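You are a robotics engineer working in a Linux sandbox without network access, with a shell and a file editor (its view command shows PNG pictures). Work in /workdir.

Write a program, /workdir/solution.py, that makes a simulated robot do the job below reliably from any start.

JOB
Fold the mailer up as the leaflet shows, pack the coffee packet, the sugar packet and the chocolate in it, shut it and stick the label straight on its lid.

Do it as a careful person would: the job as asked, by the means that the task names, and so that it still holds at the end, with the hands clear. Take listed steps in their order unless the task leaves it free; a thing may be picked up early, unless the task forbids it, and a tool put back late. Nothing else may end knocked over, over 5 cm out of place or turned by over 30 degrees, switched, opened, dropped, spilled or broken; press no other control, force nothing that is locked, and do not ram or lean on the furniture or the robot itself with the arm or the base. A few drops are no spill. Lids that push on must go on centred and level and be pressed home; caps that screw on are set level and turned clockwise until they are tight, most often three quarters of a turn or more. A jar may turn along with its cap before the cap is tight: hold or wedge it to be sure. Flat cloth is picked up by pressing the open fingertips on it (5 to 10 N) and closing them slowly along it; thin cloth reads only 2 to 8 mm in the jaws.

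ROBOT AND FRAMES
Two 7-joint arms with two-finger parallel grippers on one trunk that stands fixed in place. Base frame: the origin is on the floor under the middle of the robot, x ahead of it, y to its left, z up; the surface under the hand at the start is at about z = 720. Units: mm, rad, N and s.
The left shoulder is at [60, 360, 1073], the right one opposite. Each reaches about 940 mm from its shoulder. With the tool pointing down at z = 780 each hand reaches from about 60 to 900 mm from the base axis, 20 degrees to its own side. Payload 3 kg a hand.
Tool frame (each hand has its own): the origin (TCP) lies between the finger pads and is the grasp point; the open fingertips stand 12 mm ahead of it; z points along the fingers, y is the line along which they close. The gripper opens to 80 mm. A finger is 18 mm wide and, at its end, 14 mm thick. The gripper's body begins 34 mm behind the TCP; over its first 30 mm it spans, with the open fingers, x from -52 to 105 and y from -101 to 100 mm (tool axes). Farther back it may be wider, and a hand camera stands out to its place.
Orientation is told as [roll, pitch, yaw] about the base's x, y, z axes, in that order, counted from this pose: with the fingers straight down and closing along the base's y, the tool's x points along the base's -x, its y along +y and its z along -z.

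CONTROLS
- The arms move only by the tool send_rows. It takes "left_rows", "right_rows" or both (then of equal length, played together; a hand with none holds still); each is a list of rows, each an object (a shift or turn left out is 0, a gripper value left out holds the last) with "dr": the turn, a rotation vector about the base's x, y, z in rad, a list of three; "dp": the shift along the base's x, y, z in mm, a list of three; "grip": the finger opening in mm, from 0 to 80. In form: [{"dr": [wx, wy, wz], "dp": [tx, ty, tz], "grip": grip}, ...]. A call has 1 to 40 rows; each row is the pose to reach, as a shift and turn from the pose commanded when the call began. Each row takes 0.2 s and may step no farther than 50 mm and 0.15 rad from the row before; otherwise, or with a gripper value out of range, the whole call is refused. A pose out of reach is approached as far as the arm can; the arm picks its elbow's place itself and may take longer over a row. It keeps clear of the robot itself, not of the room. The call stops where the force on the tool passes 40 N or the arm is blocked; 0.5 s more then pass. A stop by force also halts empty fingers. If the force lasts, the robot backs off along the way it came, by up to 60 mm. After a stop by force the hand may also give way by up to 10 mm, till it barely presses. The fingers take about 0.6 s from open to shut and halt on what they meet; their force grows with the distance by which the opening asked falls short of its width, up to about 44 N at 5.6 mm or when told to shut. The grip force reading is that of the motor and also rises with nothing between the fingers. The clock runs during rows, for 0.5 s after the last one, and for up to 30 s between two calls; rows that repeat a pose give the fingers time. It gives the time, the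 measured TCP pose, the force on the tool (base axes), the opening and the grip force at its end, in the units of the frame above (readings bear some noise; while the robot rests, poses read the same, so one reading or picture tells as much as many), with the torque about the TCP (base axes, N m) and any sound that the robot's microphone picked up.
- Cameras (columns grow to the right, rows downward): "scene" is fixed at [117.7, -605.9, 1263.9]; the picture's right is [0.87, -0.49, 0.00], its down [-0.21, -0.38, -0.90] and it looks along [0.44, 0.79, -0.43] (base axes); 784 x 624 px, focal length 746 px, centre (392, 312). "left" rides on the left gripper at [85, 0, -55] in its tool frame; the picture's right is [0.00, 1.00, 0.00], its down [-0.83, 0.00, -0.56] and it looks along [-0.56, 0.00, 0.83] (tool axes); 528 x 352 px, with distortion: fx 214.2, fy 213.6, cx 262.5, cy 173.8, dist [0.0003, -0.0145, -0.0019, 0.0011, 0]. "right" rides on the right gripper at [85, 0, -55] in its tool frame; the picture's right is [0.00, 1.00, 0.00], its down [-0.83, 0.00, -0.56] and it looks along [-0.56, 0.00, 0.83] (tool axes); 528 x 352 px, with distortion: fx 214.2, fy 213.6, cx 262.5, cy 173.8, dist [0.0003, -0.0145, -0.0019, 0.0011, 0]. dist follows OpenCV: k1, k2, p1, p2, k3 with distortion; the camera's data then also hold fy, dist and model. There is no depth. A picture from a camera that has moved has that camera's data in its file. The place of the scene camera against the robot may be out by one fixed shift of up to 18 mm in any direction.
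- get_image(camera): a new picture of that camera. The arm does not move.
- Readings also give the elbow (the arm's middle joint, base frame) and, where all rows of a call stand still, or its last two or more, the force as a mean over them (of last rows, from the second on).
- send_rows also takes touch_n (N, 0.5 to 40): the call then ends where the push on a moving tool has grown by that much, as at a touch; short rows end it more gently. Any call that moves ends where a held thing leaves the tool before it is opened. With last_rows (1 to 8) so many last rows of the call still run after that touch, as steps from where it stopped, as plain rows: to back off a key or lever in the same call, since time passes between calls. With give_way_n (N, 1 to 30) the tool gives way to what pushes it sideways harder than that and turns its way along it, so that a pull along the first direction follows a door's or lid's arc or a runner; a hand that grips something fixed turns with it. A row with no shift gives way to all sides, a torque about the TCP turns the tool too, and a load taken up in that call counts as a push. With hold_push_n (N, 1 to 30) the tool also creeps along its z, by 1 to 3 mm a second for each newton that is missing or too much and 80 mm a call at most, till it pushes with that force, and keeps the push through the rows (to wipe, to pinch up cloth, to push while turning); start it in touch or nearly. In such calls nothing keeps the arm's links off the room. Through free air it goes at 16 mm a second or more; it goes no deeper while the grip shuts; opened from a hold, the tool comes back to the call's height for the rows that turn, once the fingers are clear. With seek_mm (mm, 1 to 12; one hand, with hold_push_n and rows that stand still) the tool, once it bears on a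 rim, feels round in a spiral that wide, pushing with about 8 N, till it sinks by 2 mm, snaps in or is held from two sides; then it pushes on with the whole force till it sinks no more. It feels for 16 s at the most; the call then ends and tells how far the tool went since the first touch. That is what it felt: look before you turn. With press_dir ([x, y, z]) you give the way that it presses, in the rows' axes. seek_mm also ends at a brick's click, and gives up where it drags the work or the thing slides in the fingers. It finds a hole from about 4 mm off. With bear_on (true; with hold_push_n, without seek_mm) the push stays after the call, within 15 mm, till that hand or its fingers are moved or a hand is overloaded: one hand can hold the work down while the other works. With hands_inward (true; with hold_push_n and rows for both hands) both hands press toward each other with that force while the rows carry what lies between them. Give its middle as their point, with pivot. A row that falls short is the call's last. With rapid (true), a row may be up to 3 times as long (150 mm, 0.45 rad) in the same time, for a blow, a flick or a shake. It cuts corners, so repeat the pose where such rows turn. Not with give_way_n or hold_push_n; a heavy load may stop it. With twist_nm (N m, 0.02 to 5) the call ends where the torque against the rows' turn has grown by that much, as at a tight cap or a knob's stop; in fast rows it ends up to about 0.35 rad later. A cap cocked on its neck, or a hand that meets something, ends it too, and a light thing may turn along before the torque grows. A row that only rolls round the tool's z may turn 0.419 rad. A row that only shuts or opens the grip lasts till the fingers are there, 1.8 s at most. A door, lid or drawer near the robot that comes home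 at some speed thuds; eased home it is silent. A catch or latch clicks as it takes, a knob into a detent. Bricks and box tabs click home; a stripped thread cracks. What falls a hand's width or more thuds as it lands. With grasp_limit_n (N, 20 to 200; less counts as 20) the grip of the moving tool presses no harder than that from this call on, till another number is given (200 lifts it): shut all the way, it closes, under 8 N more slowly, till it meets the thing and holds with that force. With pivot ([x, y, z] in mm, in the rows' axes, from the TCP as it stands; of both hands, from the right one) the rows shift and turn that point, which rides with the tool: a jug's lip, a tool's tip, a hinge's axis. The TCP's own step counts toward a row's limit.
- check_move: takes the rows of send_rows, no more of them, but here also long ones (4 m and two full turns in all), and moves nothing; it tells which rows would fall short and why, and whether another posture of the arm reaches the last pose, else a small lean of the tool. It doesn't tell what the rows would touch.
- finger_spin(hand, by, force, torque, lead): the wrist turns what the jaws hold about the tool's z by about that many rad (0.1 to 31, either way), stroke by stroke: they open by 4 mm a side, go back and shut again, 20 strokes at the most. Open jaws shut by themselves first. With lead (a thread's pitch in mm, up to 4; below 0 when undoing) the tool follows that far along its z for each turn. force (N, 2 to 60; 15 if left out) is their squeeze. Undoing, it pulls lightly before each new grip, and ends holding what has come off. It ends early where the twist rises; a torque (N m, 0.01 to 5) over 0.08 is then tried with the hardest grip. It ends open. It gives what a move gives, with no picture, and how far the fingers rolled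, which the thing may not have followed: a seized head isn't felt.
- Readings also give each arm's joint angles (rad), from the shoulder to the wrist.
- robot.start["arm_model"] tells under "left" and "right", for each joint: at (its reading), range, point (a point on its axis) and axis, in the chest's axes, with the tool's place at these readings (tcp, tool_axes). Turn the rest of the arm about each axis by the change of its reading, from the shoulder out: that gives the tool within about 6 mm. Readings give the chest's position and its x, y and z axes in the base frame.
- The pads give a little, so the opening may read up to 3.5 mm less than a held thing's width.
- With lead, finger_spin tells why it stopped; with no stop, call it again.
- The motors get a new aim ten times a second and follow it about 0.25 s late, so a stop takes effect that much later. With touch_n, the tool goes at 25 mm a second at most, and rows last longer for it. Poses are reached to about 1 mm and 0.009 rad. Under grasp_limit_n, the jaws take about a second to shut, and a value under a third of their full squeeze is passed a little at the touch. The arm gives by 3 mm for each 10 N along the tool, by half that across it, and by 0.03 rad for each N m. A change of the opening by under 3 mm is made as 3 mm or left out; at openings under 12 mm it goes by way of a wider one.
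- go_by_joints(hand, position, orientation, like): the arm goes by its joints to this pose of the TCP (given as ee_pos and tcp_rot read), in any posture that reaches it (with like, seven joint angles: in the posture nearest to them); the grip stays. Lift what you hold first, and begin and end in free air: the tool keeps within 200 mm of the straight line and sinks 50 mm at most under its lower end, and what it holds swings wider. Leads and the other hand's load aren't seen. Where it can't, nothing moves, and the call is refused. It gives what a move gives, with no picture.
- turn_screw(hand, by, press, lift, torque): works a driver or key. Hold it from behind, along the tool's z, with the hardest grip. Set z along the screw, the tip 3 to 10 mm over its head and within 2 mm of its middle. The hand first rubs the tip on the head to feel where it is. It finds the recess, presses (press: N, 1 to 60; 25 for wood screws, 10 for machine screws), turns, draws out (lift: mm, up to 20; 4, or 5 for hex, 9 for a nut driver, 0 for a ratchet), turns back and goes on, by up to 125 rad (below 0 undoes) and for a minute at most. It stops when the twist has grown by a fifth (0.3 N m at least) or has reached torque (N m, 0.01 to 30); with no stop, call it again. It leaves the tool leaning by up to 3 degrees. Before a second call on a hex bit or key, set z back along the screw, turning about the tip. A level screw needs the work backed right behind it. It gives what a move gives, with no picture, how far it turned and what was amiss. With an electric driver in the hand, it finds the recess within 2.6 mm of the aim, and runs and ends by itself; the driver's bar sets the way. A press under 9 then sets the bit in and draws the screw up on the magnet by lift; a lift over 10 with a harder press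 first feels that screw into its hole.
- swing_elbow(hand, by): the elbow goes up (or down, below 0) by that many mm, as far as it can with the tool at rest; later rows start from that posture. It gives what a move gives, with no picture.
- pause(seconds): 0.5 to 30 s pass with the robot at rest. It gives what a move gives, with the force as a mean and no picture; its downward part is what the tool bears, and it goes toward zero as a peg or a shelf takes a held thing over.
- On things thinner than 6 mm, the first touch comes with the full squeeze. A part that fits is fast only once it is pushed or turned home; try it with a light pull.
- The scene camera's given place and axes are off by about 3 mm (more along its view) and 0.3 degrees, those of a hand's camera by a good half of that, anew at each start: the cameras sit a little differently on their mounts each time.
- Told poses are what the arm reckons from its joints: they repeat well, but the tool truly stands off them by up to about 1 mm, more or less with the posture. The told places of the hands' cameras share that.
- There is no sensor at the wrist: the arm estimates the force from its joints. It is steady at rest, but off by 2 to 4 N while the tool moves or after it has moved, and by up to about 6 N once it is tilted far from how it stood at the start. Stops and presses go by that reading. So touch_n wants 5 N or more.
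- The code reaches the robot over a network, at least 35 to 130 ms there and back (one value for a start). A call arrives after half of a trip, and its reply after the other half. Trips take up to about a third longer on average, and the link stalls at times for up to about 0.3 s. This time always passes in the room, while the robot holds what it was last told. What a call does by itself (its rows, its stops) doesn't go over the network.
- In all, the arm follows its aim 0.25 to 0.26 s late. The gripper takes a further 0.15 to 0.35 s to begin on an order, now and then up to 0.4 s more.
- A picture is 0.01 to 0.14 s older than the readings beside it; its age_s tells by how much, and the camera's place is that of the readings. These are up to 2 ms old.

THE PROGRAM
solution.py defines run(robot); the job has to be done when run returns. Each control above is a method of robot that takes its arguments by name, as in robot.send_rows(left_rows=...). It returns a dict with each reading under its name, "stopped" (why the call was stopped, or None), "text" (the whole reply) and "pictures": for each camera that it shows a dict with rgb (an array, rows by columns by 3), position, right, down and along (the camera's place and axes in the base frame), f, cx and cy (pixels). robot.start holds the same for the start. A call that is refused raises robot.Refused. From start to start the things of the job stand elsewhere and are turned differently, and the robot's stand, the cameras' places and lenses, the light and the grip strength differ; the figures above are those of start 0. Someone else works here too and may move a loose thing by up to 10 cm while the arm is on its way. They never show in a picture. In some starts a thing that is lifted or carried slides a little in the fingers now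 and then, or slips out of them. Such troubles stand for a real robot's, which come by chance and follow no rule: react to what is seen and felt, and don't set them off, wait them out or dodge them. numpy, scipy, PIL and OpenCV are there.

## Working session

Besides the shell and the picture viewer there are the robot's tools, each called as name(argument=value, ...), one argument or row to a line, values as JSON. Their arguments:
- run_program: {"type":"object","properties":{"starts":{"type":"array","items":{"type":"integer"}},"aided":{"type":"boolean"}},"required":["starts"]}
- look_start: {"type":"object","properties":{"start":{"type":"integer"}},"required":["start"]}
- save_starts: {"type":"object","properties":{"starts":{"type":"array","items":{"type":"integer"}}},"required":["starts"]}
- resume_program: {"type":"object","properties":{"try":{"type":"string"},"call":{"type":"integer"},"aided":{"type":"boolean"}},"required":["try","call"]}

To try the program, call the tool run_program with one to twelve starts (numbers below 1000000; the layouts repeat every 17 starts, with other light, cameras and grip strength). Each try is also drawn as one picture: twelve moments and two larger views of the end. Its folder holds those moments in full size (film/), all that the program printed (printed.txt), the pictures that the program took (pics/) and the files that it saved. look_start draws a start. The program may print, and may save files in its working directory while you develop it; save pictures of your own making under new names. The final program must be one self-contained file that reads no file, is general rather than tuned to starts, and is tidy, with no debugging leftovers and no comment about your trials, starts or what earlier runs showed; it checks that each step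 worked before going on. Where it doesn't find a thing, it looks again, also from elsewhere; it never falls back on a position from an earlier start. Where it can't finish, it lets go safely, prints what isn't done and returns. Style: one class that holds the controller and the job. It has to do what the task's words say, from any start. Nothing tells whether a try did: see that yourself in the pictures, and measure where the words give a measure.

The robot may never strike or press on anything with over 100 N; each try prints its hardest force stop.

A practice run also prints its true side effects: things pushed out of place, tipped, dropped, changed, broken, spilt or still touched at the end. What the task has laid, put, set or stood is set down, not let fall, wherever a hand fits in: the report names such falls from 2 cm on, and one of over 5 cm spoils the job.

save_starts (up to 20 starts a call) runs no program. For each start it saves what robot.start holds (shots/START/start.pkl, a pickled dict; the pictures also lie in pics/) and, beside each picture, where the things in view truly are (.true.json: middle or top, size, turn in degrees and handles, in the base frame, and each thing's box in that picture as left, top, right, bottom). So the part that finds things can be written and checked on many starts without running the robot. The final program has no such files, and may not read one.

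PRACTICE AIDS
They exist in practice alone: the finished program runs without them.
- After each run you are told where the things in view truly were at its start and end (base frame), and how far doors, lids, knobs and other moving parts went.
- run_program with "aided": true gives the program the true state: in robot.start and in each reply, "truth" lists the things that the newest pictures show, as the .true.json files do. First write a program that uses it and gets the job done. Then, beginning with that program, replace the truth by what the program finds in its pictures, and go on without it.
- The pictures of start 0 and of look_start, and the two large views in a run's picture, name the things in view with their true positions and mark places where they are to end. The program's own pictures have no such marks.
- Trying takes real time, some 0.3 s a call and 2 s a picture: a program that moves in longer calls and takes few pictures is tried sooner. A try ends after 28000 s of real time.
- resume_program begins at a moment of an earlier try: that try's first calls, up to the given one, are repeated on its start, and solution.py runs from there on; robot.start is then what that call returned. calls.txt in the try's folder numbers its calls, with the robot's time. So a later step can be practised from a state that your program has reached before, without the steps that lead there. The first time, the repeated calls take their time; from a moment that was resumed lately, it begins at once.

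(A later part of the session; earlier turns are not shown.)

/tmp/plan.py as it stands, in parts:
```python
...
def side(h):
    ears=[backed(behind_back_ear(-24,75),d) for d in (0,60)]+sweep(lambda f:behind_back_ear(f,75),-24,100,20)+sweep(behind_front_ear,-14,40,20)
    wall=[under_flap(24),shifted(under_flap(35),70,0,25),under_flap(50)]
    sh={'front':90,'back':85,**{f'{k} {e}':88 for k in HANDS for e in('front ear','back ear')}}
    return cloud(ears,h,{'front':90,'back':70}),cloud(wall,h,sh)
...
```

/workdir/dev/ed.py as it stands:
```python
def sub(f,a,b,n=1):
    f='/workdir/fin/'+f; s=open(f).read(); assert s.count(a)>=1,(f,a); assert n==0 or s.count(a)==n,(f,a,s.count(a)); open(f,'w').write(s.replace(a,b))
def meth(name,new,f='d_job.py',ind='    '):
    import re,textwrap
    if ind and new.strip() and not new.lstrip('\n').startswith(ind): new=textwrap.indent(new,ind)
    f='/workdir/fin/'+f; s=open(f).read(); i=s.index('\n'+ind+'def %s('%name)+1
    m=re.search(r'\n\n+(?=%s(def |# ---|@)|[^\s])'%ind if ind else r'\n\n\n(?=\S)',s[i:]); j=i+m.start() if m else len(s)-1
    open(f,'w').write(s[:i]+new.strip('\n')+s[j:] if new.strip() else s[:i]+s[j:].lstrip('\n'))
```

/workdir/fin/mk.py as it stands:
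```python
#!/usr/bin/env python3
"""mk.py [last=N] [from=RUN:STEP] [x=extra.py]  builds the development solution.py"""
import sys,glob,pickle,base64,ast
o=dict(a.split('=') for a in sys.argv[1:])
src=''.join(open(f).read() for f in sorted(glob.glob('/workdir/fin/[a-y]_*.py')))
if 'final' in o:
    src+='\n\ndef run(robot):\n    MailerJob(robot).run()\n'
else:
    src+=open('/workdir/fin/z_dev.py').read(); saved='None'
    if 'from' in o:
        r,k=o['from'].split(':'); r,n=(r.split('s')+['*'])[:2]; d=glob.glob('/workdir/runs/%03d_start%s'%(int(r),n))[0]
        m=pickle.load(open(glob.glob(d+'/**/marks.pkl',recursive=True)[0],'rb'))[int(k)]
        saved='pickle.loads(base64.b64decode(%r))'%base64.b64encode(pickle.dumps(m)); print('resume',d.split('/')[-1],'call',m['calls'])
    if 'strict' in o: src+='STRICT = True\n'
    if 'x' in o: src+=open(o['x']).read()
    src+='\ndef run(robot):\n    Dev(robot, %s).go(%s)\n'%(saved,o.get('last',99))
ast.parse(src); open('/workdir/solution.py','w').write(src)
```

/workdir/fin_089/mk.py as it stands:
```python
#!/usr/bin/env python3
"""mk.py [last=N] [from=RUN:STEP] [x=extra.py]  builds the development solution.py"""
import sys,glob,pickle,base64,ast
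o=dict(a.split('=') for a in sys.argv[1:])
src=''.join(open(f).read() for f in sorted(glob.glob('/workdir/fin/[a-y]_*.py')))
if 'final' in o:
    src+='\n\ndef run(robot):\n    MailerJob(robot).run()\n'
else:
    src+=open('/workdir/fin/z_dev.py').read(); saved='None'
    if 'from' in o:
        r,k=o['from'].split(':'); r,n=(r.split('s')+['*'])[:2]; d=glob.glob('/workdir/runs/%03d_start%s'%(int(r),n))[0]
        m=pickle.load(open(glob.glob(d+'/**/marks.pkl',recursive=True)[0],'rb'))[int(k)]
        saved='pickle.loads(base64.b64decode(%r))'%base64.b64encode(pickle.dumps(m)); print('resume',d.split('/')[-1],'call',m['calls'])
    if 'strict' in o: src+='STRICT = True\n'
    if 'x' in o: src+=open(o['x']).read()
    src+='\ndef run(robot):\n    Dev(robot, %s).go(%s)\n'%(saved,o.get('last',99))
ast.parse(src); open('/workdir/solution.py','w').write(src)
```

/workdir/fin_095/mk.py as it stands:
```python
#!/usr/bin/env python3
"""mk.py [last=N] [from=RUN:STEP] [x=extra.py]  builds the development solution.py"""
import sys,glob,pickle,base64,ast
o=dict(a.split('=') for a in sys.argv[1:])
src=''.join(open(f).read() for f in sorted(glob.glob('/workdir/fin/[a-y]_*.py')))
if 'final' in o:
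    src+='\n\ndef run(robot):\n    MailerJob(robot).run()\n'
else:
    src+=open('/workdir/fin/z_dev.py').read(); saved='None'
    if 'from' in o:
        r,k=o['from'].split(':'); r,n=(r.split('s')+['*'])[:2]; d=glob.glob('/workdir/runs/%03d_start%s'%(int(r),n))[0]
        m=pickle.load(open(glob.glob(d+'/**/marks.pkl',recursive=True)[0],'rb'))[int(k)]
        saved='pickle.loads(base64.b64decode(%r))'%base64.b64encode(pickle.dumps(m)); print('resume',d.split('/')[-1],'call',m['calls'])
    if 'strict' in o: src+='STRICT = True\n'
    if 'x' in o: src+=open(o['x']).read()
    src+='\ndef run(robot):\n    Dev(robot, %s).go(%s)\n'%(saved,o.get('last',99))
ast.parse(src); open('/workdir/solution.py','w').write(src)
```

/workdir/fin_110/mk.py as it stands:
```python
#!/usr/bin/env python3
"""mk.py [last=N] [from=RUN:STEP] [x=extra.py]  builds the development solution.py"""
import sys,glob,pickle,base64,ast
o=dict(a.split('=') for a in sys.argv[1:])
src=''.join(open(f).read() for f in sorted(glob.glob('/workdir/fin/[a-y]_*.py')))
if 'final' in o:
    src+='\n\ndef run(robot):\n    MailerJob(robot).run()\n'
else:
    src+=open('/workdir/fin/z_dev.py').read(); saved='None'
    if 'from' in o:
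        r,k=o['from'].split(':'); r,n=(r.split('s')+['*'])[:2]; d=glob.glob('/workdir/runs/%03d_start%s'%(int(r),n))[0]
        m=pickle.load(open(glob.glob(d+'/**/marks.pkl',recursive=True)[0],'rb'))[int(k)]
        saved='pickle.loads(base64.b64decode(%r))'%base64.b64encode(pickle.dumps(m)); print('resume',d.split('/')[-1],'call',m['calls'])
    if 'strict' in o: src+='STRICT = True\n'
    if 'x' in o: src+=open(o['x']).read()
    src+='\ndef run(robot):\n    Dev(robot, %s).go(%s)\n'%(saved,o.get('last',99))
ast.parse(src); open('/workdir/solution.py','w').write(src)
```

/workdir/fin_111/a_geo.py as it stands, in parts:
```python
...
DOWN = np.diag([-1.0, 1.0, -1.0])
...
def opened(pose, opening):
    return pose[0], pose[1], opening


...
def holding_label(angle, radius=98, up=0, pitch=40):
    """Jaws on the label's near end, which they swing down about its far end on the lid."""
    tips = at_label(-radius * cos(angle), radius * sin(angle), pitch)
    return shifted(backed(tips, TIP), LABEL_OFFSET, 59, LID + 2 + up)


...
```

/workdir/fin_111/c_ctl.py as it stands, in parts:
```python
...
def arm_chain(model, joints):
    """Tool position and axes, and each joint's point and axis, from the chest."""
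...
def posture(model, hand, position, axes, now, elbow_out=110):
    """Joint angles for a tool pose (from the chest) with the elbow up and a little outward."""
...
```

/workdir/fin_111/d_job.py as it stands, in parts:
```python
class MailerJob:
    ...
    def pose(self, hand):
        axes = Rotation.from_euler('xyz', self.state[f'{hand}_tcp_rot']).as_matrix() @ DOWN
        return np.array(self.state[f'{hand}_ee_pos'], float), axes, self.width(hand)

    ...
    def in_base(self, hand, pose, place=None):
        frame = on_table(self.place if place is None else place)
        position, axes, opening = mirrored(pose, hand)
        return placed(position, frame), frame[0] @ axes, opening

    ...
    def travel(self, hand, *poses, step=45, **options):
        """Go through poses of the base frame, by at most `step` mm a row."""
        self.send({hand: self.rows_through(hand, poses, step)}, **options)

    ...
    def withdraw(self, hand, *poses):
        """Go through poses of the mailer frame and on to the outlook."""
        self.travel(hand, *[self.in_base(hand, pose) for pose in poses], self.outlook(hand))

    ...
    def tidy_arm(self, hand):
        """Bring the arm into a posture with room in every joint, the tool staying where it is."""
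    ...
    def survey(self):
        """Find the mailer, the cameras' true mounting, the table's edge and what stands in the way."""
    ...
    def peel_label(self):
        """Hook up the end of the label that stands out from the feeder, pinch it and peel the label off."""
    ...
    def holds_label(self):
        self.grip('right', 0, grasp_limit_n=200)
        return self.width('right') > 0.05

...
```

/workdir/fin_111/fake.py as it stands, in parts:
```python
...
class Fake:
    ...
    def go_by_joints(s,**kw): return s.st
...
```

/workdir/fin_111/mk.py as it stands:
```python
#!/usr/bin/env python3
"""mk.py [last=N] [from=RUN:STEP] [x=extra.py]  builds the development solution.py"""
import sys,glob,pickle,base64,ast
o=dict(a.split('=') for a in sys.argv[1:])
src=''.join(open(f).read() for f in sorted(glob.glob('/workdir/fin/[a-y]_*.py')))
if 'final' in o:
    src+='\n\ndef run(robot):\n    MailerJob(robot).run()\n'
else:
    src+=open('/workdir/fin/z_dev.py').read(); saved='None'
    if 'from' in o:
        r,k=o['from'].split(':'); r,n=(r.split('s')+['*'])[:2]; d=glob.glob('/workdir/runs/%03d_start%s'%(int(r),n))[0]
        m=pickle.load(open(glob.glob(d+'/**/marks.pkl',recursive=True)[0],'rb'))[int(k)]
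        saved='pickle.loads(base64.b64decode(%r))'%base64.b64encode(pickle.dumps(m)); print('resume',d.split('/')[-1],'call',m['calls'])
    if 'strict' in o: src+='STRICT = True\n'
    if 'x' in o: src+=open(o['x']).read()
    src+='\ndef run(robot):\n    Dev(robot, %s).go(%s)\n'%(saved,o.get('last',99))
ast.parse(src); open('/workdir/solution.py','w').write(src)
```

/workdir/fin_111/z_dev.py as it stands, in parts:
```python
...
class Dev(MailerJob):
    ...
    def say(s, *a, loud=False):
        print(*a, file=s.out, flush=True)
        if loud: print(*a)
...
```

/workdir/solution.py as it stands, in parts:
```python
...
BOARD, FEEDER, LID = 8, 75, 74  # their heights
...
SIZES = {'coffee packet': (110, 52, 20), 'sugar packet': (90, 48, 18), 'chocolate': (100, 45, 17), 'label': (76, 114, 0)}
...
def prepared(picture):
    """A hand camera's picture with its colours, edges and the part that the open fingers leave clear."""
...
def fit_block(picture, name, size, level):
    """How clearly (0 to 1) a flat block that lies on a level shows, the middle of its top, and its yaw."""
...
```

```bash
cd /workdir/dev; cat > x5.py <<'E'
def exp(self):
    self.survey()
    self.peel_label(); self.say('held', self.holds_label(), np.round(self.state['right_joint angles'],2), loud=True)
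    self.place=np.array([458.,0,-90])
    self.withdraw('left')
    goal=self.in_base('right', holding_label(52, up=120, pitch=62))
    # force the flipped wrist branch
    p,ax,_=self.aim['right']; o=Rotation.from_matrix(ax@DOWN).as_euler('xyz').tolist()
    if self.state['right_joint angles'][5]>-0.3:
        try: self.state=self.robot.go_by_joints(hand='right',position=p.tolist(),orientation=o,like=[0.4,0.6,-0.6,1.7,-2.3,-0.55,0.7]); self.aim['right']=self.pose('right')
        except self.robot.Refused as e: self.say('refused0',e,loud=True)
    self.say('q',np.round(self.state['right_joint angles'],2),loud=True)
    try: self.travel('right',goal)
    except RuntimeError as e: self.say('err',e,loud=True)
    self.say('q',np.round(self.state['right_joint angles'],2).tolist(),loud=True)
    hand='right'; position, axes, _ = self.aim[hand]
    now = np.array(self.state[f'{hand}_joint angles'])
    tgt=posture(self.arms[hand], hand, position - self.state['chest position'], axes, now); self.say('target',np.round(tgt,2).tolist(),loud=True)
    orientation = Rotation.from_matrix(axes @ DOWN).as_euler('xyz')
    for share in (0.25,0.5,0.75,1):
        try:
            self.state = self.robot.go_by_joints(hand=hand, position=position.tolist(), orientation=orientation.tolist(), like=(now + share * (tgt-now)).tolist())
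            self.say(share,np.round(self.state['right_joint angles'],2).tolist(),self.state['text'][:200],loud=True)
        except self.robot.Refused as e: self.say('refused',share,e,loud=True)
Dev.steps=lambda s:[('x',lambda:exp(s))]
E
cd ../fin; ./mk.py x=/workdir/dev/x5.py
```

```text
(no output)
```

run_program(
  starts=[59],
  aided=true,
)

```text
start 59: the program ran to its end; ended at 61 s after 46 calls; force stops 0; side effects: parcel label is still touched; picture: runs/112_start59/film.png
truly, at the start (base frame, mm): mailer middle [511.0, -18.0, 721.0], turned -105.0 degrees; coffee packet middle [611.0, 333.0, 738.0], turned -80.0 degrees; mailer inside top [515.0, -19.0, 723.0], turned -105.0 degrees; sugar packet middle [699.0, 343.0, 737.0], turned -85.0 degrees; chocolate middle [786.0, 354.0, 736.0], turned -81.0 degrees; label middle [672.0, -367.0, 795.0], turned -84.0 degrees; mailer left inner wall middle [568.0, 199.0, 721.0], turned to 0.0 degrees (shut 90.0, open 0.0); mailer left wall top middle [558.0, 161.0, 721.0], turned to 0.0 degrees (shut 90.0, open 0.0); mailer left front ear middle [445.0, 141.0, 721.0], turned to -0.0 degrees (shut 90.0, open 0.0); mailer left outer wall middle [548.0, 123.0, 721.0], turned to 0.0 degrees (shut 90.0, open 0.0); mailer right back ear middle [578.0, -176.0, 721.0], turned to 0.0 degrees (shut 90.0, open 0.0); mailer back wall middle [614.0, -44.0, 721.0], turned to -0.0 degrees (shut 90.0, open 0.0); mailer right lid wing middle [684.0, -191.0, 721.0], turned to 0.0 degrees (shut 90.0, open 0.0); mailer lid middle [714.0, -70.0, 721.0], turned to 0.0 degrees (shut 90.0, open 0.0); mailer right outer wall middle [475.0, -158.0, 721.0], turned to 0.0 degrees (shut 90.0, open 0.0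); mailer right wall top middle [465.0, -196.0, 721.0], turned to 0.0 degrees (shut 90.0, open 0.0)
truly, at the end (base frame, mm): mailer middle [511.0, -18.0, 721.0], turned -105.0 degrees; coffee packet middle [611.0, 333.0, 738.0], turned -80.0 degrees; mailer inside top [515.0, -19.0, 723.0], turned -105.0 degrees; sugar packet middle [699.0, 343.0, 737.0], turned -85.0 degrees; chocolate middle [786.0, 354.0, 736.0], turned -81.0 degrees; label middle [510.0, -78.0, 938.0], turned -89.0 degrees; mailer right outer wall middle [475.0, -158.0, 721.0], turned to 0.0 degrees (shut 90.0, open 0.0); mailer front wall middle [410.0, 9.0, 721.0], turned to 0.0 degrees (shut 90.0, open 0.0); mailer right wall top middle [465.0, -196.0, 721.0], turned to 0.0 degrees (shut 90.0, open 0.0); mailer right front ear middle [376.0, -123.0, 721.0], turned to -0.0 degrees (shut 90.0, open 0.0); mailer left front ear middle [445.0, 141.0, 721.0], turned to -0.0 degrees (shut 90.0, open 0.0); mailer back wall middle [614.0, -44.0, 721.0], turned to -0.0 degrees (shut 90.0, open 0.0); mailer right back ear middle [578.0, -176.0, 721.0], turned to 0.0 degrees (shut 90.0, open 0.0); mailer right inner wall middle [455.0, -234.0, 721.0], turned to 0.0 degrees (shut 90.0, open 0.0); mailer left inner wall middle [568.0, 199.0, 721.0], turned to 0.0 degrees (shut 90.0, open 0.0); mailer left wall top middle [558.0, 161.0, 721.0], turned to 0.0 degrees (shut 90.0, open 0.0)
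truly, parts that move: mailer left inner wall turns from 90 (shut) to 0 (open) degrees: 0 at the start, 0 to 0 on the way, 0 at the end; mailer left wall top turns from 90 (shut) to 0 (open) degrees: 0 at the start, 0 to 0 on the way, 0 at the end; mailer left front ear turns from 90 (shut) to 0 (open) degrees: -0 at the start, -0 to -0 on the way, -0 at the end; mailer left outer wall turns from 90 (shut) to 0 (open) degrees: 0 at the start, 0 to 0 on the way, 0 at the end; mailer right back ear turns from 90 (shut) to 0 (open) degrees: 0 at the start, 0 to 0 on the way, 0 at the end; mailer back wall turns from 90 (shut) to 0 (open) degrees: -0 at the start, -0 to -0 on the way, -0 at the end; mailer right lid wing turns from 90 (shut) to 0 (open) degrees: 0 at the start, 0 to 0 on the way, 0 at the end; mailer lid turns from 90 (shut) to 0 (open) degrees: 0 at the start, 0 to 0 on the way, 0 at the end
held True [ 0.4  0.6 -0.6  1.7 -2.3 -0.6  0.7]
q [ 0.4  0.6 -0.6  1.7 -2.3 -0.6  0.7]
   SHORT right  row 9 (row 9: joint 5, 6 at its end (1 is at the shoulder); short by 30.0 mm and 0.017 rad) exp:1721
err a pose is out of reach
q [1.68, 0.46, -1.17, 1.97, -2.87, -0.57, 1.99]
target [1.89, -0.35, -1.29, 2.48, -1.17, 0.62, -0.09]
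refused 0.25 it found no way there; nothing moved
refused 0.5 it found no way there; nothing moved
refused 0.75 it found no way there; nothing moved
refused 1 it found no way there; nothing moved
DONE
```

```bash
cd /workdir/fin; PYTHONPATH=/workdir/dev python - <<'E'
from ed import *
meth('cross','''
def cross(self, hand, pose):
    """Go through free air to a base-frame pose and tidy the arm; one that gets stuck goes back and starts anew."""
    start = opened(self.aim[hand], None)
    try:
        self.travel(hand, pose)
    except RuntimeError:
        if self.state['stopped']:
            raise
        self.travel(hand, start)
        self.tidy_arm(hand)
        self.travel(hand, pose)
    self.tidy_arm(hand)
''')
E
cat > ../dev/x5.py <<'E'
def exp(self):
    self.survey()
    self.peel_label(); self.say('held', self.holds_label(), np.round(self.state['right_joint angles'],2), loud=True)
    self.place=np.array([458.,0,-90])
    self.withdraw('left')
    goal=self.in_base('right', holding_label(52, up=120, pitch=62))
    t=self.tidy_arm
    def tidy(h): c=self.robot.calls; a=np.round(self.state[h+'_joint angles'],2).tolist(); t(h); self.say('tidy',self.robot.calls-c,a,np.round(self.state[h+'_joint angles'],2).tolist(),loud=True)
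    self.tidy_arm=tidy
    self.cross('right',goal)
    self.say('held', self.holds_label(),loud=True)
Dev.steps=lambda s:[('x',lambda:exp(s))]
E
./mk.py x=/workdir/dev/x5.py
```

```text
(no output)
```

run_program(
  starts=[59],
)

```text
start 59: the program ran to its end; ended at 80 s after 56 calls; force stops 0; side effects: none; picture: runs/113_start59/film.png
truly, at the start (base frame, mm): mailer middle [511.0, -18.0, 721.0], turned -105.0 degrees; coffee packet middle [611.0, 333.0, 738.0], turned -80.0 degrees; mailer inside top [515.0, -19.0, 723.0], turned -105.0 degrees; sugar packet middle [699.0, 343.0, 737.0], turned -85.0 degrees; chocolate middle [786.0, 354.0, 736.0], turned -81.0 degrees; label middle [672.0, -367.0, 795.0], turned -84.0 degrees; mailer left inner wall middle [568.0, 199.0, 721.0], turned to 0.0 degrees (shut 90.0, open 0.0); mailer left wall top middle [558.0, 161.0, 721.0], turned to 0.0 degrees (shut 90.0, open 0.0); mailer left front ear middle [445.0, 141.0, 721.0], turned to -0.0 degrees (shut 90.0, open 0.0); mailer left outer wall middle [548.0, 123.0, 721.0], turned to 0.0 degrees (shut 90.0, open 0.0); mailer right back ear middle [578.0, -176.0, 721.0], turned to 0.0 degrees (shut 90.0, open 0.0); mailer back wall middle [614.0, -44.0, 721.0], turned to -0.0 degrees (shut 90.0, open 0.0); mailer right lid wing middle [684.0, -191.0, 721.0], turned to 0.0 degrees (shut 90.0, open 0.0); mailer lid middle [714.0, -70.0, 721.0], turned to 0.0 degrees (shut 90.0, open 0.0); mailer right outer wall middle [475.0, -158.0, 721.0], turned to 0.0 degrees (shut 90.0, open 0.0); mailer right wall top middle [465.0, -196.0, 721.0], turned to 0.0 degrees (shut 90.0, open 0.0)
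truly, at the end (base frame, mm): mailer middle [511.0, -18.0, 721.0], turned -105.0 degrees; coffee packet middle [611.0, 333.0, 738.0], turned -80.0 degrees; mailer inside top [515.0, -19.0, 723.0], turned -105.0 degrees; sugar packet middle [699.0, 343.0, 737.0], turned -85.0 degrees; chocolate middle [786.0, 354.0, 736.0], turned -81.0 degrees; label middle [399.0, -224.0, 949.0], turned -98.0 degrees; mailer right inner wall middle [455.0, -234.0, 721.0], turned to 0.0 degrees (shut 90.0, open 0.0); mailer right wall top middle [465.0, -196.0, 721.0], turned to 0.0 degrees (shut 90.0, open 0.0); mailer right outer wall middle [475.0, -158.0, 721.0], turned to 0.0 degrees (shut 90.0, open 0.0); mailer left front ear middle [445.0, 141.0, 721.0], turned to -0.0 degrees (shut 90.0, open 0.0); mailer right front ear middle [376.0, -123.0, 721.0], turned to -0.0 degrees (shut 90.0, open 0.0); mailer left inner wall middle [568.0, 199.0, 721.0], turned to 0.0 degrees (shut 90.0, open 0.0); mailer left wall top middle [558.0, 161.0, 721.0], turned to 0.0 degrees (shut 90.0, open 0.0); mailer left outer wall middle [548.0, 123.0, 721.0], turned to 0.0 degrees (shut 90.0, open 0.0); mailer right back ear middle [578.0, -176.0, 721.0], turned to 0.0 degrees (shut 90.0, open 0.0); mailer front wall middle [410.0, 9.0, 721.0], turned to 0.0 degrees (shut 90.0, open 0.0)
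truly, parts that move: mailer left inner wall turns from 90 (shut) to 0 (open) degrees: 0 at the start, 0 to 0 on the way, 0 at the end; mailer left wall top turns from 90 (shut) to 0 (open) degrees: 0 at the start, 0 to 0 on the way, 0 at the end; mailer left front ear turns from 90 (shut) to 0 (open) degrees: -0 at the start, -0 to -0 on the way, -0 at the end; mailer left outer wall turns from 90 (shut) to 0 (open) degrees: 0 at the start, 0 to 0 on the way, 0 at the end; mailer right back ear turns from 90 (shut) to 0 (open) degrees: 0 at the start, 0 to 0 on the way, 0 at the end; mailer back wall turns from 90 (shut) to 0 (open) degrees: -0 at the start, -0 to -0 on the way, -0 at the end; mailer right lid wing turns from 90 (shut) to 0 (open) degrees: 0 at the start, 0 to 0 on the way, 0 at the end; mailer lid turns from 90 (shut) to 0 (open) degrees: 0 at the start, 0 to 0 on the way, 0 at the end
held True [ 0.3  0.6 -0.6  1.7 -2.2 -0.6  0.7]
   SHORT right  row 9 (row 9: joint 5, 6 at its end (1 is at the shoulder); short by 30.0 mm and 0.017 rad) cross:811
tidy 0 [0.34, 0.61, -0.6, 1.72, -2.26, -0.57, 0.69] [0.34, 0.61, -0.6, 1.72, -2.26, -0.57, 0.69]
   SHORT right  row 9 (row 9: joint 5, 6 at its end (1 is at the shoulder); short by 29.0 mm and 0.017 rad) cross:817
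FAIL #0 a pose is out of reach [('<lambda>', 1722), ('exp', 1720), ('cross', 817)]
tidy 0 [1.14, -0.55, -0.89, 2.65, -0.17, 0.78, -1.15] [1.14, -0.55, -0.89, 2.65, -0.17, 0.78, -1.15]
   SHORT right  row 1 (row 1: joint 5, 6 at its end (1 is at the shoulder); short by 9.0 mm and 0.0 rad) back_off:865
   SHORT right  row 1 (row 1: joint 5, 6 at its end (1 is at the shoulder); short by 6.0 mm and 0.122 rad) back_off:869
tidy 4 [1.7, 0.46, -1.2, 1.98, -2.86, -0.57, 1.99] [1.8, -0.3, -1.21, 2.5, -1.11, 0.58, -0.12]
```

```bash
cd /workdir/fin; PYTHONPATH=/workdir/dev python - <<'E'
from ed import *
meth('cross','''
def ease_joints(self, hand):
    """Move the tool as it would go if the joints that are at their ends came away from them."""
    model, now = self.arms[hand], np.array(self.state[f'{hand}_joint angles'])
    low, high = np.transpose(model['range'])
    before, after = arm_chain(model, now), arm_chain(model, np.clip(now, low + 0.2, high - 0.2))
    position, axes, _ = self.aim[hand]
    self.travel(hand, (position + np.maximum(after[0] - before[0], (-50, -50, 0)), after[1] @ before[1].T @ axes, None))

def cross(self, hand, pose):
    """Go through free air to a base-frame pose and tidy the arm, also where it gets stuck on the way."""
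    try:
        self.travel(hand, pose)
    except RuntimeError:
        if self.state['stopped']:
            raise
        self.ease_joints(hand)
        self.tidy_arm(hand)
        self.travel(hand, pose)
    self.tidy_arm(hand)
''')
E
./mk.py x=/workdir/dev/x5.py
```

```text
(no output)
```

run_program(
  starts=[59],
  aided=true,
)

```text
start 59: the program ran to its end; ended at 86 s after 69 calls; force stops 0; side effects: none; picture: runs/114_start59/film.png
truly, at the start (base frame, mm): mailer middle [511.0, -18.0, 721.0], turned -105.0 degrees; coffee packet middle [611.0, 333.0, 738.0], turned -80.0 degrees; mailer inside top [515.0, -19.0, 723.0], turned -105.0 degrees; sugar packet middle [699.0, 343.0, 737.0], turned -85.0 degrees; chocolate middle [786.0, 354.0, 736.0], turned -81.0 degrees; label middle [672.0, -367.0, 795.0], turned -84.0 degrees; mailer left inner wall middle [568.0, 199.0, 721.0], turned to 0.0 degrees (shut 90.0, open 0.0); mailer left wall top middle [558.0, 161.0, 721.0], turned to 0.0 degrees (shut 90.0, open 0.0); mailer left front ear middle [445.0, 141.0, 721.0], turned to -0.0 degrees (shut 90.0, open 0.0); mailer left outer wall middle [548.0, 123.0, 721.0], turned to 0.0 degrees (shut 90.0, open 0.0); mailer right back ear middle [578.0, -176.0, 721.0], turned to 0.0 degrees (shut 90.0, open 0.0); mailer back wall middle [614.0, -44.0, 721.0], turned to -0.0 degrees (shut 90.0, open 0.0); mailer right lid wing middle [684.0, -191.0, 721.0], turned to 0.0 degrees (shut 90.0, open 0.0); mailer lid middle [714.0, -70.0, 721.0], turned to 0.0 degrees (shut 90.0, open 0.0); mailer right outer wall middle [475.0, -158.0, 721.0], turned to 0.0 degrees (shut 90.0, open 0.0); mailer right wall top middle [465.0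, -196.0, 721.0], turned to 0.0 degrees (shut 90.0, open 0.0)
truly, at the end (base frame, mm): mailer middle [511.0, -18.0, 721.0], turned -105.0 degrees; coffee packet middle [611.0, 333.0, 738.0], turned -80.0 degrees; mailer inside top [515.0, -19.0, 723.0], turned -105.0 degrees; sugar packet middle [699.0, 343.0, 737.0], turned -85.0 degrees; chocolate middle [786.0, 354.0, 736.0], turned -81.0 degrees; label middle [409.0, -228.0, 950.0], turned -90.0 degrees; mailer right inner wall middle [455.0, -234.0, 721.0], turned to 0.0 degrees (shut 90.0, open 0.0); mailer right wall top middle [465.0, -196.0, 721.0], turned to 0.0 degrees (shut 90.0, open 0.0); mailer right outer wall middle [475.0, -158.0, 721.0], turned to 0.0 degrees (shut 90.0, open 0.0); mailer left front ear middle [445.0, 141.0, 721.0], turned to -0.0 degrees (shut 90.0, open 0.0); mailer right front ear middle [376.0, -123.0, 721.0], turned to -0.0 degrees (shut 90.0, open 0.0); mailer left inner wall middle [568.0, 199.0, 721.0], turned to 0.0 degrees (shut 90.0, open 0.0); mailer left wall top middle [558.0, 161.0, 721.0], turned to 0.0 degrees (shut 90.0, open 0.0); mailer left outer wall middle [548.0, 123.0, 721.0], turned to 0.0 degrees (shut 90.0, open 0.0); mailer right back ear middle [578.0, -176.0, 721.0], turned to 0.0 degrees (shut 90.0, open 0.0); mailer front wall middle [410.0, 9.0, 721.0], turned to 0.0 degrees (shut 90.0, open 0.0)
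truly, parts that move: mailer left inner wall turns from 90 (shut) to 0 (open) degrees: 0 at the start, 0 to 0 on the way, 0 at the end; mailer left wall top turns from 90 (shut) to 0 (open) degrees: 0 at the start, 0 to 0 on the way, 0 at the end; mailer left front ear turns from 90 (shut) to 0 (open) degrees: -0 at the start, -0 to -0 on the way, -0 at the end; mailer left outer wall turns from 90 (shut) to 0 (open) degrees: 0 at the start, 0 to 0 on the way, 0 at the end; mailer right back ear turns from 90 (shut) to 0 (open) degrees: 0 at the start, 0 to 0 on the way, 0 at the end; mailer back wall turns from 90 (shut) to 0 (open) degrees: -0 at the start, -0 to -0 on the way, -0 at the end; mailer right lid wing turns from 90 (shut) to 0 (open) degrees: 0 at the start, 0 to 0 on the way, 0 at the end; mailer lid turns from 90 (shut) to 0 (open) degrees: 0 at the start, 0 to 0 on the way, 0 at the end
held True [ 0.4  0.6 -0.7  1.7 -2.2 -0.6  0.7]
   SHORT right  row 9 (row 9: joint 5, 6 at its end (1 is at the shoulder); short by 26.0 mm and 0.017 rad) cross:818
tidy 1 [1.72, 0.49, -1.23, 1.98, -2.58, -0.39, 1.8] [1.76, 0.54, -1.32, 2.01, -2.36, -0.41, 1.59]
   SHORT right  row 2 (row 2: joint 6, 7 at its end (1 is at the shoulder); short by 22.0 mm and 0.087 rad) cross:824
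FAIL #0 a pose is out of reach [('<lambda>', 1729), ('exp', 1727), ('cross', 824)]
tidy 0 [1.14, -0.55, -0.89, 2.66, -0.18, 0.75, -1.15] [1.14, -0.55, -0.89, 2.66, -0.18, 0.75, -1.15]
   SHORT right  row 2 (row 2: joint 6, 7 at its end (1 is at the shoulder); short by 14.0 mm and 0.017 rad) back_off:872
   SHORT right  row 1 (row 1: joint 6, 7 at its end (1 is at the shoulder); short by 2.0 mm and 0.14 rad) back_off:876
tidy 3 [1.86, 0.51, -1.28, 1.94, -2.79, -0.57, 2.06] [2.01, -0.36, -1.28, 2.45, -1.23, 0.66, 0.07]
```

```bash
cd /workdir/fin; PYTHONPATH=/workdir/dev python - <<'E'
from ed import *
meth('ease_joints','''
def unwind(self, hand):
    """Lead an arm that is stuck into a better posture, by the tool poses that lie between the two."""
    poses = [arm_chain(self.arms[hand], joints)[:2] for joints in np.linspace(*self.postures(hand), 16)[1:]]
    with suppress(RuntimeError):
        self.travel(hand, *[(position + self.state['chest position'], axes, None) for position, axes in poses])
''')
sub('d_job.py',"self.ease_joints(hand)","self.unwind(hand)")
meth('tidy_arm','''
def postures(self, hand):
    """The arm's joint angles, and ones for the same tool pose that leave room in every joint."""
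    position, axes, _ = self.aim[hand]
    now = np.array(self.state[f'{hand}_joint angles'])
    return now, posture(self.arms[hand], hand, position - self.state['chest position'], axes, now)

def tidy_arm(self, hand):
    """Bring the arm into a roomy posture step by step, the tool staying where it is."""
    (position, axes, _), (now, roomy) = self.aim[hand], self.postures(hand)
    orientation = Rotation.from_matrix(axes @ DOWN).as_euler('xyz').tolist()
    for joints in np.linspace(now, roomy, int(np.abs(roomy - now).max() / 0.6 + 0.6) + 1)[1:]:
        with suppress(self.robot.Refused):
            self.state = self.robot.go_by_joints(hand=hand, position=position.tolist(), orientation=orientation,
                                                 like=joints.tolist())
            self.aim[hand] = self.pose(hand)
''')
E
./mk.py x=/workdir/dev/x5.py
```

```text
(no output)
```

run_program(
  starts=[59],
  aided=true,
)

```text
start 59: the program ran to its end; ended at 92 s after 69 calls; force stops 0; side effects: parcel label is still touched; picture: runs/115_start59/film.png
truly, at the start (base frame, mm): mailer middle [511.0, -18.0, 721.0], turned -105.0 degrees; coffee packet middle [611.0, 333.0, 738.0], turned -80.0 degrees; mailer inside top [515.0, -19.0, 723.0], turned -105.0 degrees; sugar packet middle [699.0, 343.0, 737.0], turned -85.0 degrees; chocolate middle [786.0, 354.0, 736.0], turned -81.0 degrees; label middle [672.0, -367.0, 795.0], turned -84.0 degrees; mailer left inner wall middle [568.0, 199.0, 721.0], turned to 0.0 degrees (shut 90.0, open 0.0); mailer left wall top middle [558.0, 161.0, 721.0], turned to 0.0 degrees (shut 90.0, open 0.0); mailer left front ear middle [445.0, 141.0, 721.0], turned to -0.0 degrees (shut 90.0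, open 0.0); mailer left outer wall middle [548.0, 123.0, 721.0], turned to 0.0 degrees (shut 90.0, open 0.0); mailer right back ear middle [578.0, -176.0, 721.0], turned to 0.0 degrees (shut 90.0, open 0.0); mailer back wall middle [614.0, -44.0, 721.0], turned to -0.0 degrees (shut 90.0, open 0.0); mailer right lid wing middle [684.0, -191.0, 721.0], turned to 0.0 degrees (shut 90.0, open 0.0); mailer lid middle [714.0, -70.0, 721.0], turned to 0.0 degrees (shut 90.0, open 0.0); mailer right outer wall middle [475.0, -158.0, 721.0], turned to 0.0 degrees (shut 90.0, open 0.0); mailer right wall top middle [465.0, -196.0, 721.0], turned to 0.0 degrees (shut 90.0, open 0.0)
truly, at the end (base frame, mm): mailer middle [511.0, -18.0, 721.0], turned -105.0 degrees; coffee packet middle [611.0, 333.0, 738.0], turned -80.0 degrees; mailer inside top [515.0, -19.0, 723.0], turned -105.0 degrees; sugar packet middle [699.0, 343.0, 737.0], turned -85.0 degrees; chocolate middle [786.0, 354.0, 736.0], turned -81.0 degrees; label middle [409.0, -198.0, 952.0], turned -90.0 degrees; mailer right inner wall middle [455.0, -234.0, 721.0], turned to 0.0 degrees (shut 90.0, open 0.0); mailer right wall top middle [465.0, -196.0, 721.0], turned to 0.0 degrees (shut 90.0, open 0.0); mailer right outer wall middle [475.0, -158.0, 721.0], turned to 0.0 degrees (shut 90.0, open 0.0); mailer left front ear middle [445.0, 141.0, 721.0], turned to -0.0 degrees (shut 90.0, open 0.0); mailer right front ear middle [376.0, -123.0, 721.0], turned to -0.0 degrees (shut 90.0, open 0.0); mailer left inner wall middle [568.0, 199.0, 721.0], turned to 0.0 degrees (shut 90.0, open 0.0); mailer left wall top middle [558.0, 161.0, 721.0], turned to 0.0 degrees (shut 90.0, open 0.0); mailer left outer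 wall middle [548.0, 123.0, 721.0], turned to 0.0 degrees (shut 90.0, open 0.0); mailer right back ear middle [578.0, -176.0, 721.0], turned to 0.0 degrees (shut 90.0, open 0.0); mailer front wall middle [410.0, 9.0, 721.0], turned to 0.0 degrees (shut 90.0, open 0.0)
truly, parts that move: mailer left inner wall turns from 90 (shut) to 0 (open) degrees: 0 at the start, 0 to 0 on the way, 0 at the end; mailer left wall top turns from 90 (shut) to 0 (open) degrees: 0 at the start, 0 to 0 on the way, 0 at the end; mailer left front ear turns from 90 (shut) to 0 (open) degrees: -0 at the start, -0 to -0 on the way, -0 at the end; mailer left outer wall turns from 90 (shut) to 0 (open) degrees: 0 at the start, 0 to 0 on the way, 0 at the end; mailer right back ear turns from 90 (shut) to 0 (open) degrees: 0 at the start, 0 to 0 on the way, 0 at the end; mailer back wall turns from 90 (shut) to 0 (open) degrees: -0 at the start, -0 to -0 on the way, -0 at the end; mailer right lid wing turns from 90 (shut) to 0 (open) degrees: 0 at the start, 0 to 0 on the way, 0 at the end; mailer lid turns from 90 (shut) to 0 (open) degrees: 0 at the start, 0 to 0 on the way, 0 at the end
held True [ 0.4  0.6 -0.6  1.7 -2.2 -0.6  0.7]
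   SHORT right  row 9 (row 9: joint 5, 6 at its end (1 is at the shoulder); short by 27.0 mm and 0.017 rad) cross:820
tidy 0 [1.7, 0.46, -1.2, 1.98, -2.83, -0.57, 1.95] [1.7, 0.46, -1.2, 1.98, -2.83, -0.57, 1.95]
   SHORT right  row 1 (row 1: joint 5, 6 at its end (1 is at the shoulder); short by 23.0 mm and 0.017 rad) cross:826
FAIL #0 a pose is out of reach [('<lambda>', 1731), ('exp', 1729), ('cross', 826)]
tidy 0 [1.13, -0.56, -0.89, 2.66, -0.18, 0.76, -1.13] [1.13, -0.56, -0.89, 2.66, -0.18, 0.76, -1.13]
   SHORT right  row 1 (row 1: joint 5, 6 at its end (1 is at the shoulder); short by 4.0 mm and 0.017 rad) back_off:874
   SHORT right  row 1 (row 1: joint 5, 6 at its end (1 is at the shoulder); short by 4.0 mm and 0.122 rad) back_off:878
tidy 4 [1.78, 0.45, -1.26, 1.99, -2.84, -0.57, 1.99] [1.75, -0.31, -1.13, 2.51, -1.11, 0.58, -0.11]
```

```bash
cd /workdir/fin; PYTHONPATH=/workdir/dev python - <<'E'
from ed import *
meth('unwind','''
def straighten_wrist(self, hand):
    """Point the tool along the forearm, from where the wrist can bend to any side."""
    joints = np.array(self.state[f'{hand}_joint angles']) * (np.arange(7) != 5)
    position, axes, *_ = arm_chain(self.arms[hand], joints)
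    with suppress(RuntimeError):
        self.travel(hand, (position + self.state['chest position'], axes, None))
''')
sub('d_job.py',"self.unwind(hand)","self.straighten_wrist(hand)")
meth('postures','')
meth('tidy_arm','''
def tidy_arm(self, hand):
    """Bring the arm step by step into a posture with room in every joint, the tool staying where it is."""
    position, axes, _ = self.aim[hand]
    now = np.array(self.state[f'{hand}_joint angles'])
    roomy = posture(self.arms[hand], hand, position - self.state['chest position'], axes, now)
    orientation = Rotation.from_matrix(axes @ DOWN).as_euler('xyz').tolist()
    for joints in np.linspace(now, roomy, int(np.abs(roomy - now).max() / 0.6 + 0.6) + 1)[1:]:
        with suppress(self.robot.Refused):
            self.state = self.robot.go_by_joints(hand=hand, position=position.tolist(), orientation=orientation,
                                                 like=joints.tolist())
            self.aim[hand] = self.pose(hand)
''')
E
./mk.py x=/workdir/dev/x5.py; sed -n '/def wait/,/def approach/p' d_job.py
```

```text
    def wait(self, seconds):
        self.send({hand: [opened(self.aim[hand], None)] * int(5 * seconds) for hand in HANDS})

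    def tidy_arm(self, hand):
        """Bring the arm step by step into a posture with room in every joint, the tool staying where it is."""
        position, axes, _ = self.aim[hand]
        now = np.array(self.state[f'{hand}_joint angles'])
        roomy = posture(self.arms[hand], hand, position - self.state['chest position'], axes, now)
        orientation = Rotation.from_matrix(axes @ DOWN).as_euler('xyz').tolist()
        for joints in np.linspace(now, roomy, int(np.abs(roomy - now).max() / 0.6 + 0.6) + 1)[1:]:
            with suppress(self.robot.Refused):
                self.state = self.robot.go_by_joints(hand=hand, position=position.tolist(), orientation=orientation,
                                                     like=joints.tolist())
                self.aim[hand] = self.pose(hand)

    def straighten_wrist(self, hand):
        """Point the tool along the forearm, from where the wrist can bend to any side."""
        joints = np.array(self.state[f'{hand}_joint angles']) * (np.arange(7) != 5)
        position, axes, *_ = arm_chain(self.arms[hand], joints)
        with suppress(RuntimeError):
            self.travel(hand, (position + self.state['chest position'], axes, None))

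    def cross(self, hand, pose):
        """Go through free air to a base-frame pose and tidy the arm, also where it gets stuck on the way."""
        try:
            self.travel(hand, pose)
        except RuntimeError:
            if self.state['stopped']:
                raise
            self.straighten_wrist(hand)
            self.tidy_arm(hand)
            self.travel(hand, pose)
        self.tidy_arm(hand)

    def approach(self, hand, far, near, pose):
```

run_program(
  starts=[59],
  aided=true,
)

```text
start 59: the program ran to its end; ended at 42 s after 36 calls; force stops 0; side effects: none; picture: runs/116_start59/film.png
truly, at the start (base frame, mm): mailer middle [511.0, -18.0, 721.0], turned -105.0 degrees; coffee packet middle [611.0, 333.0, 738.0], turned -80.0 degrees; mailer inside top [515.0, -19.0, 723.0], turned -105.0 degrees; sugar packet middle [699.0, 343.0, 737.0], turned -85.0 degrees; chocolate middle [786.0, 354.0, 736.0], turned -81.0 degrees; label middle [672.0, -367.0, 795.0], turned -84.0 degrees; mailer left inner wall middle [568.0, 199.0, 721.0], turned to 0.0 degrees (shut 90.0, open 0.0); mailer left wall top middle [558.0, 161.0, 721.0], turned to 0.0 degrees (shut 90.0, open 0.0); mailer left front ear middle [445.0, 141.0, 721.0], turned to -0.0 degrees (shut 90.0, open 0.0); mailer left outer wall middle [548.0, 123.0, 721.0], turned to 0.0 degrees (shut 90.0, open 0.0); mailer right back ear middle [578.0, -176.0, 721.0], turned to 0.0 degrees (shut 90.0, open 0.0); mailer back wall middle [614.0, -44.0, 721.0], turned to -0.0 degrees (shut 90.0, open 0.0); mailer right lid wing middle [684.0, -191.0, 721.0], turned to 0.0 degrees (shut 90.0, open 0.0); mailer lid middle [714.0, -70.0, 721.0], turned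 to 0.0 degrees (shut 90.0, open 0.0); mailer right outer wall middle [475.0, -158.0, 721.0], turned to 0.0 degrees (shut 90.0, open 0.0); mailer right wall top middle [465.0, -196.0, 721.0], turned to 0.0 degrees (shut 90.0, open 0.0)
truly, at the end (base frame, mm): mailer middle [511.0, -18.0, 721.0], turned -105.0 degrees; coffee packet middle [611.0, 333.0, 738.0], turned -80.0 degrees; mailer inside top [515.0, -19.0, 723.0], turned -105.0 degrees; sugar packet middle [699.0, 343.0, 737.0], turned -85.0 degrees; chocolate middle [786.0, 354.0, 736.0], turned -81.0 degrees; label middle [672.0, -367.0, 795.0], turned -84.0 degrees; mailer right inner wall middle [455.0, -234.0, 721.0], turned to 0.0 degrees (shut 90.0, open 0.0); mailer right wall top middle [465.0, -196.0, 721.0], turned to 0.0 degrees (shut 90.0, open 0.0); mailer left inner wall middle [568.0, 199.0, 721.0], turned to 0.0 degrees (shut 90.0, open 0.0); mailer left wall top middle [558.0, 161.0, 721.0], turned to 0.0 degrees (shut 90.0, open 0.0); mailer right outer wall middle [475.0, -158.0, 721.0], turned to 0.0 degrees (shut 90.0, open 0.0); mailer left front ear middle [445.0, 141.0, 721.0], turned to -0.0 degrees (shut 90.0, open 0.0); mailer left outer wall middle [548.0, 123.0, 721.0], turned to 0.0 degrees (shut 90.0, open 0.0); mailer right back ear middle [578.0, -176.0, 721.0], turned to 0.0 degrees (shut 90.0, open 0.0); mailer right front ear middle [376.0, -123.0, 721.0], turned to -0.0 degrees (shut 90.0, open 0.0); mailer left back ear middle [647.0, 88.0, 721.0], turned to 0.0 degrees (shut 90.0, open 0.0)
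truly, parts that move: mailer left inner wall turns from 90 (shut) to 0 (open) degrees: 0 at the start, 0 to 0 on the way, 0 at the end; mailer left wall top turns from 90 (shut) to 0 (open) degrees: 0 at the start, 0 to 0 on the way, 0 at the end; mailer left front ear turns from 90 (shut) to 0 (open) degrees: -0 at the start, -0 to -0 on the way, -0 at the end; mailer left outer wall turns from 90 (shut) to 0 (open) degrees: 0 at the start, 0 to 0 on the way, 0 at the end; mailer right back ear turns from 90 (shut) to 0 (open) degrees: 0 at the start, 0 to 0 on the way, 0 at the end; mailer back wall turns from 90 (shut) to 0 (open) degrees: -0 at the start, -0 to -0 on the way, -0 at the end; mailer right lid wing turns from 90 (shut) to 0 (open) degrees: 0 at the start, 0 to 0 on the way, 0 at the end; mailer lid turns from 90 (shut) to 0 (open) degrees: 0 at the start, 0 to 0 on the way, 0 at the end
FAIL #0 the label is not to be seen [('<lambda>', 1728), ('exp', 1719), ('peel_label', 1482), ('home_in', 954), ('find', 1659), ('find', 949)]
```

```bash
cd /workdir/runs/116_start59; cat dev.txt | cut -c1-150; ls pics | tr '\n' ' '; cat calls.txt | tr '\n' ';' | cut -c1-1200; cat > /workdir/dev/lab.py <<'E'
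import sys,json,glob
exec(open('/workdir/solution.py').read())
from PIL import Image
def load(f):
    j=json.load(open(f[:-4]+'.json')); j={k:(np.array(v) if isinstance(v,list) else v) for k,v in j.items()}; j['rgb']=np.array(Image.open(f).convert('RGB')); return j
E
python - <<'E'
exec(open('/workdir/dev/lab.py').read())
fs=sorted(glob.glob('/workdir/runs/116_start59/pics/*right.png')); ims=[]
for f in fs:
    p=load(f)
    if 'position' not in p: print(p.keys()); break
    r=fit_block(prepared(p),'label',SIZES['label'],FEEDER); print(f[-14:],p['position'].round(),np.round(r[0],2),r[1].round(),round(r[2]), p['rgb'].mean().round()); ims.append(p['rgb'])
Image.fromarray(np.vstack([np.hstack(ims[k:k+3]) for k in (0,len(ims)-6,len(ims)-3)])).save('/workdir/view/a.png')
E
```

```text
#0 c0
 find coffee packet [610.8 333.4 748. ] e[-0.2  0.4  0.  -0.4]
 find sugar packet [701.3 343.4 746. ] e[2.3 0.4 0.  0.5]
 find chocolate [789.9 353.9 745. ] e[ 3.9 -0.1  0.5 -0.6]
 find label [ 668.6 -367.3  795. ] e[-3.4 -0.3  0.  -0.1]
 survey c16 [ 512  -17 -105] e[ 0.1  0.5 -0.1] q0.95 
 survey c19 [ 510  -17 -105] e[-1.7  0.3 -0.1] q0.95 
 edge 390.5 end -585.2861445245499 mount [-0.6 -0.4  2.2  0.1 -0.1 -0.1] [ 0.9 -0.3 -0.  -0.   0.1  0.1]
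FAIL #0 the label is not to be seen [('<lambda>', 1728), ('exp', 1719), ('peel_label', 1482), ('home_in', 954), ('find', 1659), ('find', 949)]
000_left.json 000_left.png 000_right.json 000_right.png 000_scene.json 000_scene.png 002_left.json 002_left.png 003_right.json 003_right.png 004_left.json 004_left.png 006_left.json 006_left.png 007_left.json 007_left.png 008_right.json 008_right.png 010_right.json 010_right.png 017_left.json 017_left.png 018_right.json 018_right.png 019_scene.json 019_scene.png 020_left.json 020_left.png 021_right.json 021_right.png 022_scene.json 022_scene.png 024_right.json 024_right.png 026_right.json 026_right.png 029_right.json 029_right.png 031_right.json 031_right.png 034_right.json 034_right.png 035_left.json 035_left.png 036_right.json 036_right.png 037_scene.json 037_scene.png 1 1.8 s send_rows;2 1.9 s get_image;3 2.1 s get_image;4 8.3 s get_image;5 8.6 s get_image;6 9.0 s get_image;7 9.3 s get_image;8 10.6 s send_rows;9 10.7 s get_image;10 13.8 s send_rows;11 15.4 s go_by_joints;12 17.0 s go_by_joints;13 19.0 s go_by_joints;14 19.1 s get_image;15 19.3 s get_image;16 19.9 s get_image;17 20.7 s get_image;18 20.9 s get_image;19 21.5 s get_image;20 24.5 s send_rows;21 24.6 s get_image;22 25.8 s send_rows;23 25.9 s get_image;24 27.6 s send_rows;25 27.7 s get_image;26 30.3 s send_rows;27 30.4 s get_image;28 32.6 s send_rows;29 32.7 s get_image;30 33.0 s get_image;31 33.2 s get_image;32 33.3 s get_image;33 34.2 s send_rows;34 36.6 s go_by_joints;35 39.1 s go_by_joints;36 42.0 s send_rows;
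/000_right.png [ 527. -127. 1058.] 0.51 [ 671. -366.  795.] 96 137.0
/003_right.png [ 394. -320. 1076.] 0.48 [ 669. -367.  795.] 96 129.0
/008_right.png [ 394. -320. 1076.] 0.4 [ 668. -367.  795.] 96 139.0
/010_right.png [ 394. -320. 1106.] 0.46 [ 669. -367.  795.] 96 129.0
/018_right.png [ 500. -330. 1036.] 0.19 [912. -40. 795.] 111 124.0
/021_right.png [ 500. -330. 1036.] 0.24 [912. -40. 795.] 112 133.0
/024_right.png [ 394. -321. 1077.] 0.4 [ 668. -367.  795.] 96 139.0
/026_right.png [ 394. -320. 1106.] 0.41 [ 668. -367.  795.] 96 137.0
/029_right.png [ 293. -319. 1105.] 0.38 [ 666. -366.  795.] 97 119.0
/031_right.png [ 344. -171. 1107.] 0.25 [ 647. -351.  795.] 6 128.0
/034_right.png [ 514. -321. 1104.] 0.44 [ 670. -367.  795.] 96 146.0
/036_right.png [ 514. -320. 1104.] 0.49 [ 670. -367.  795.] 96 138.0
```

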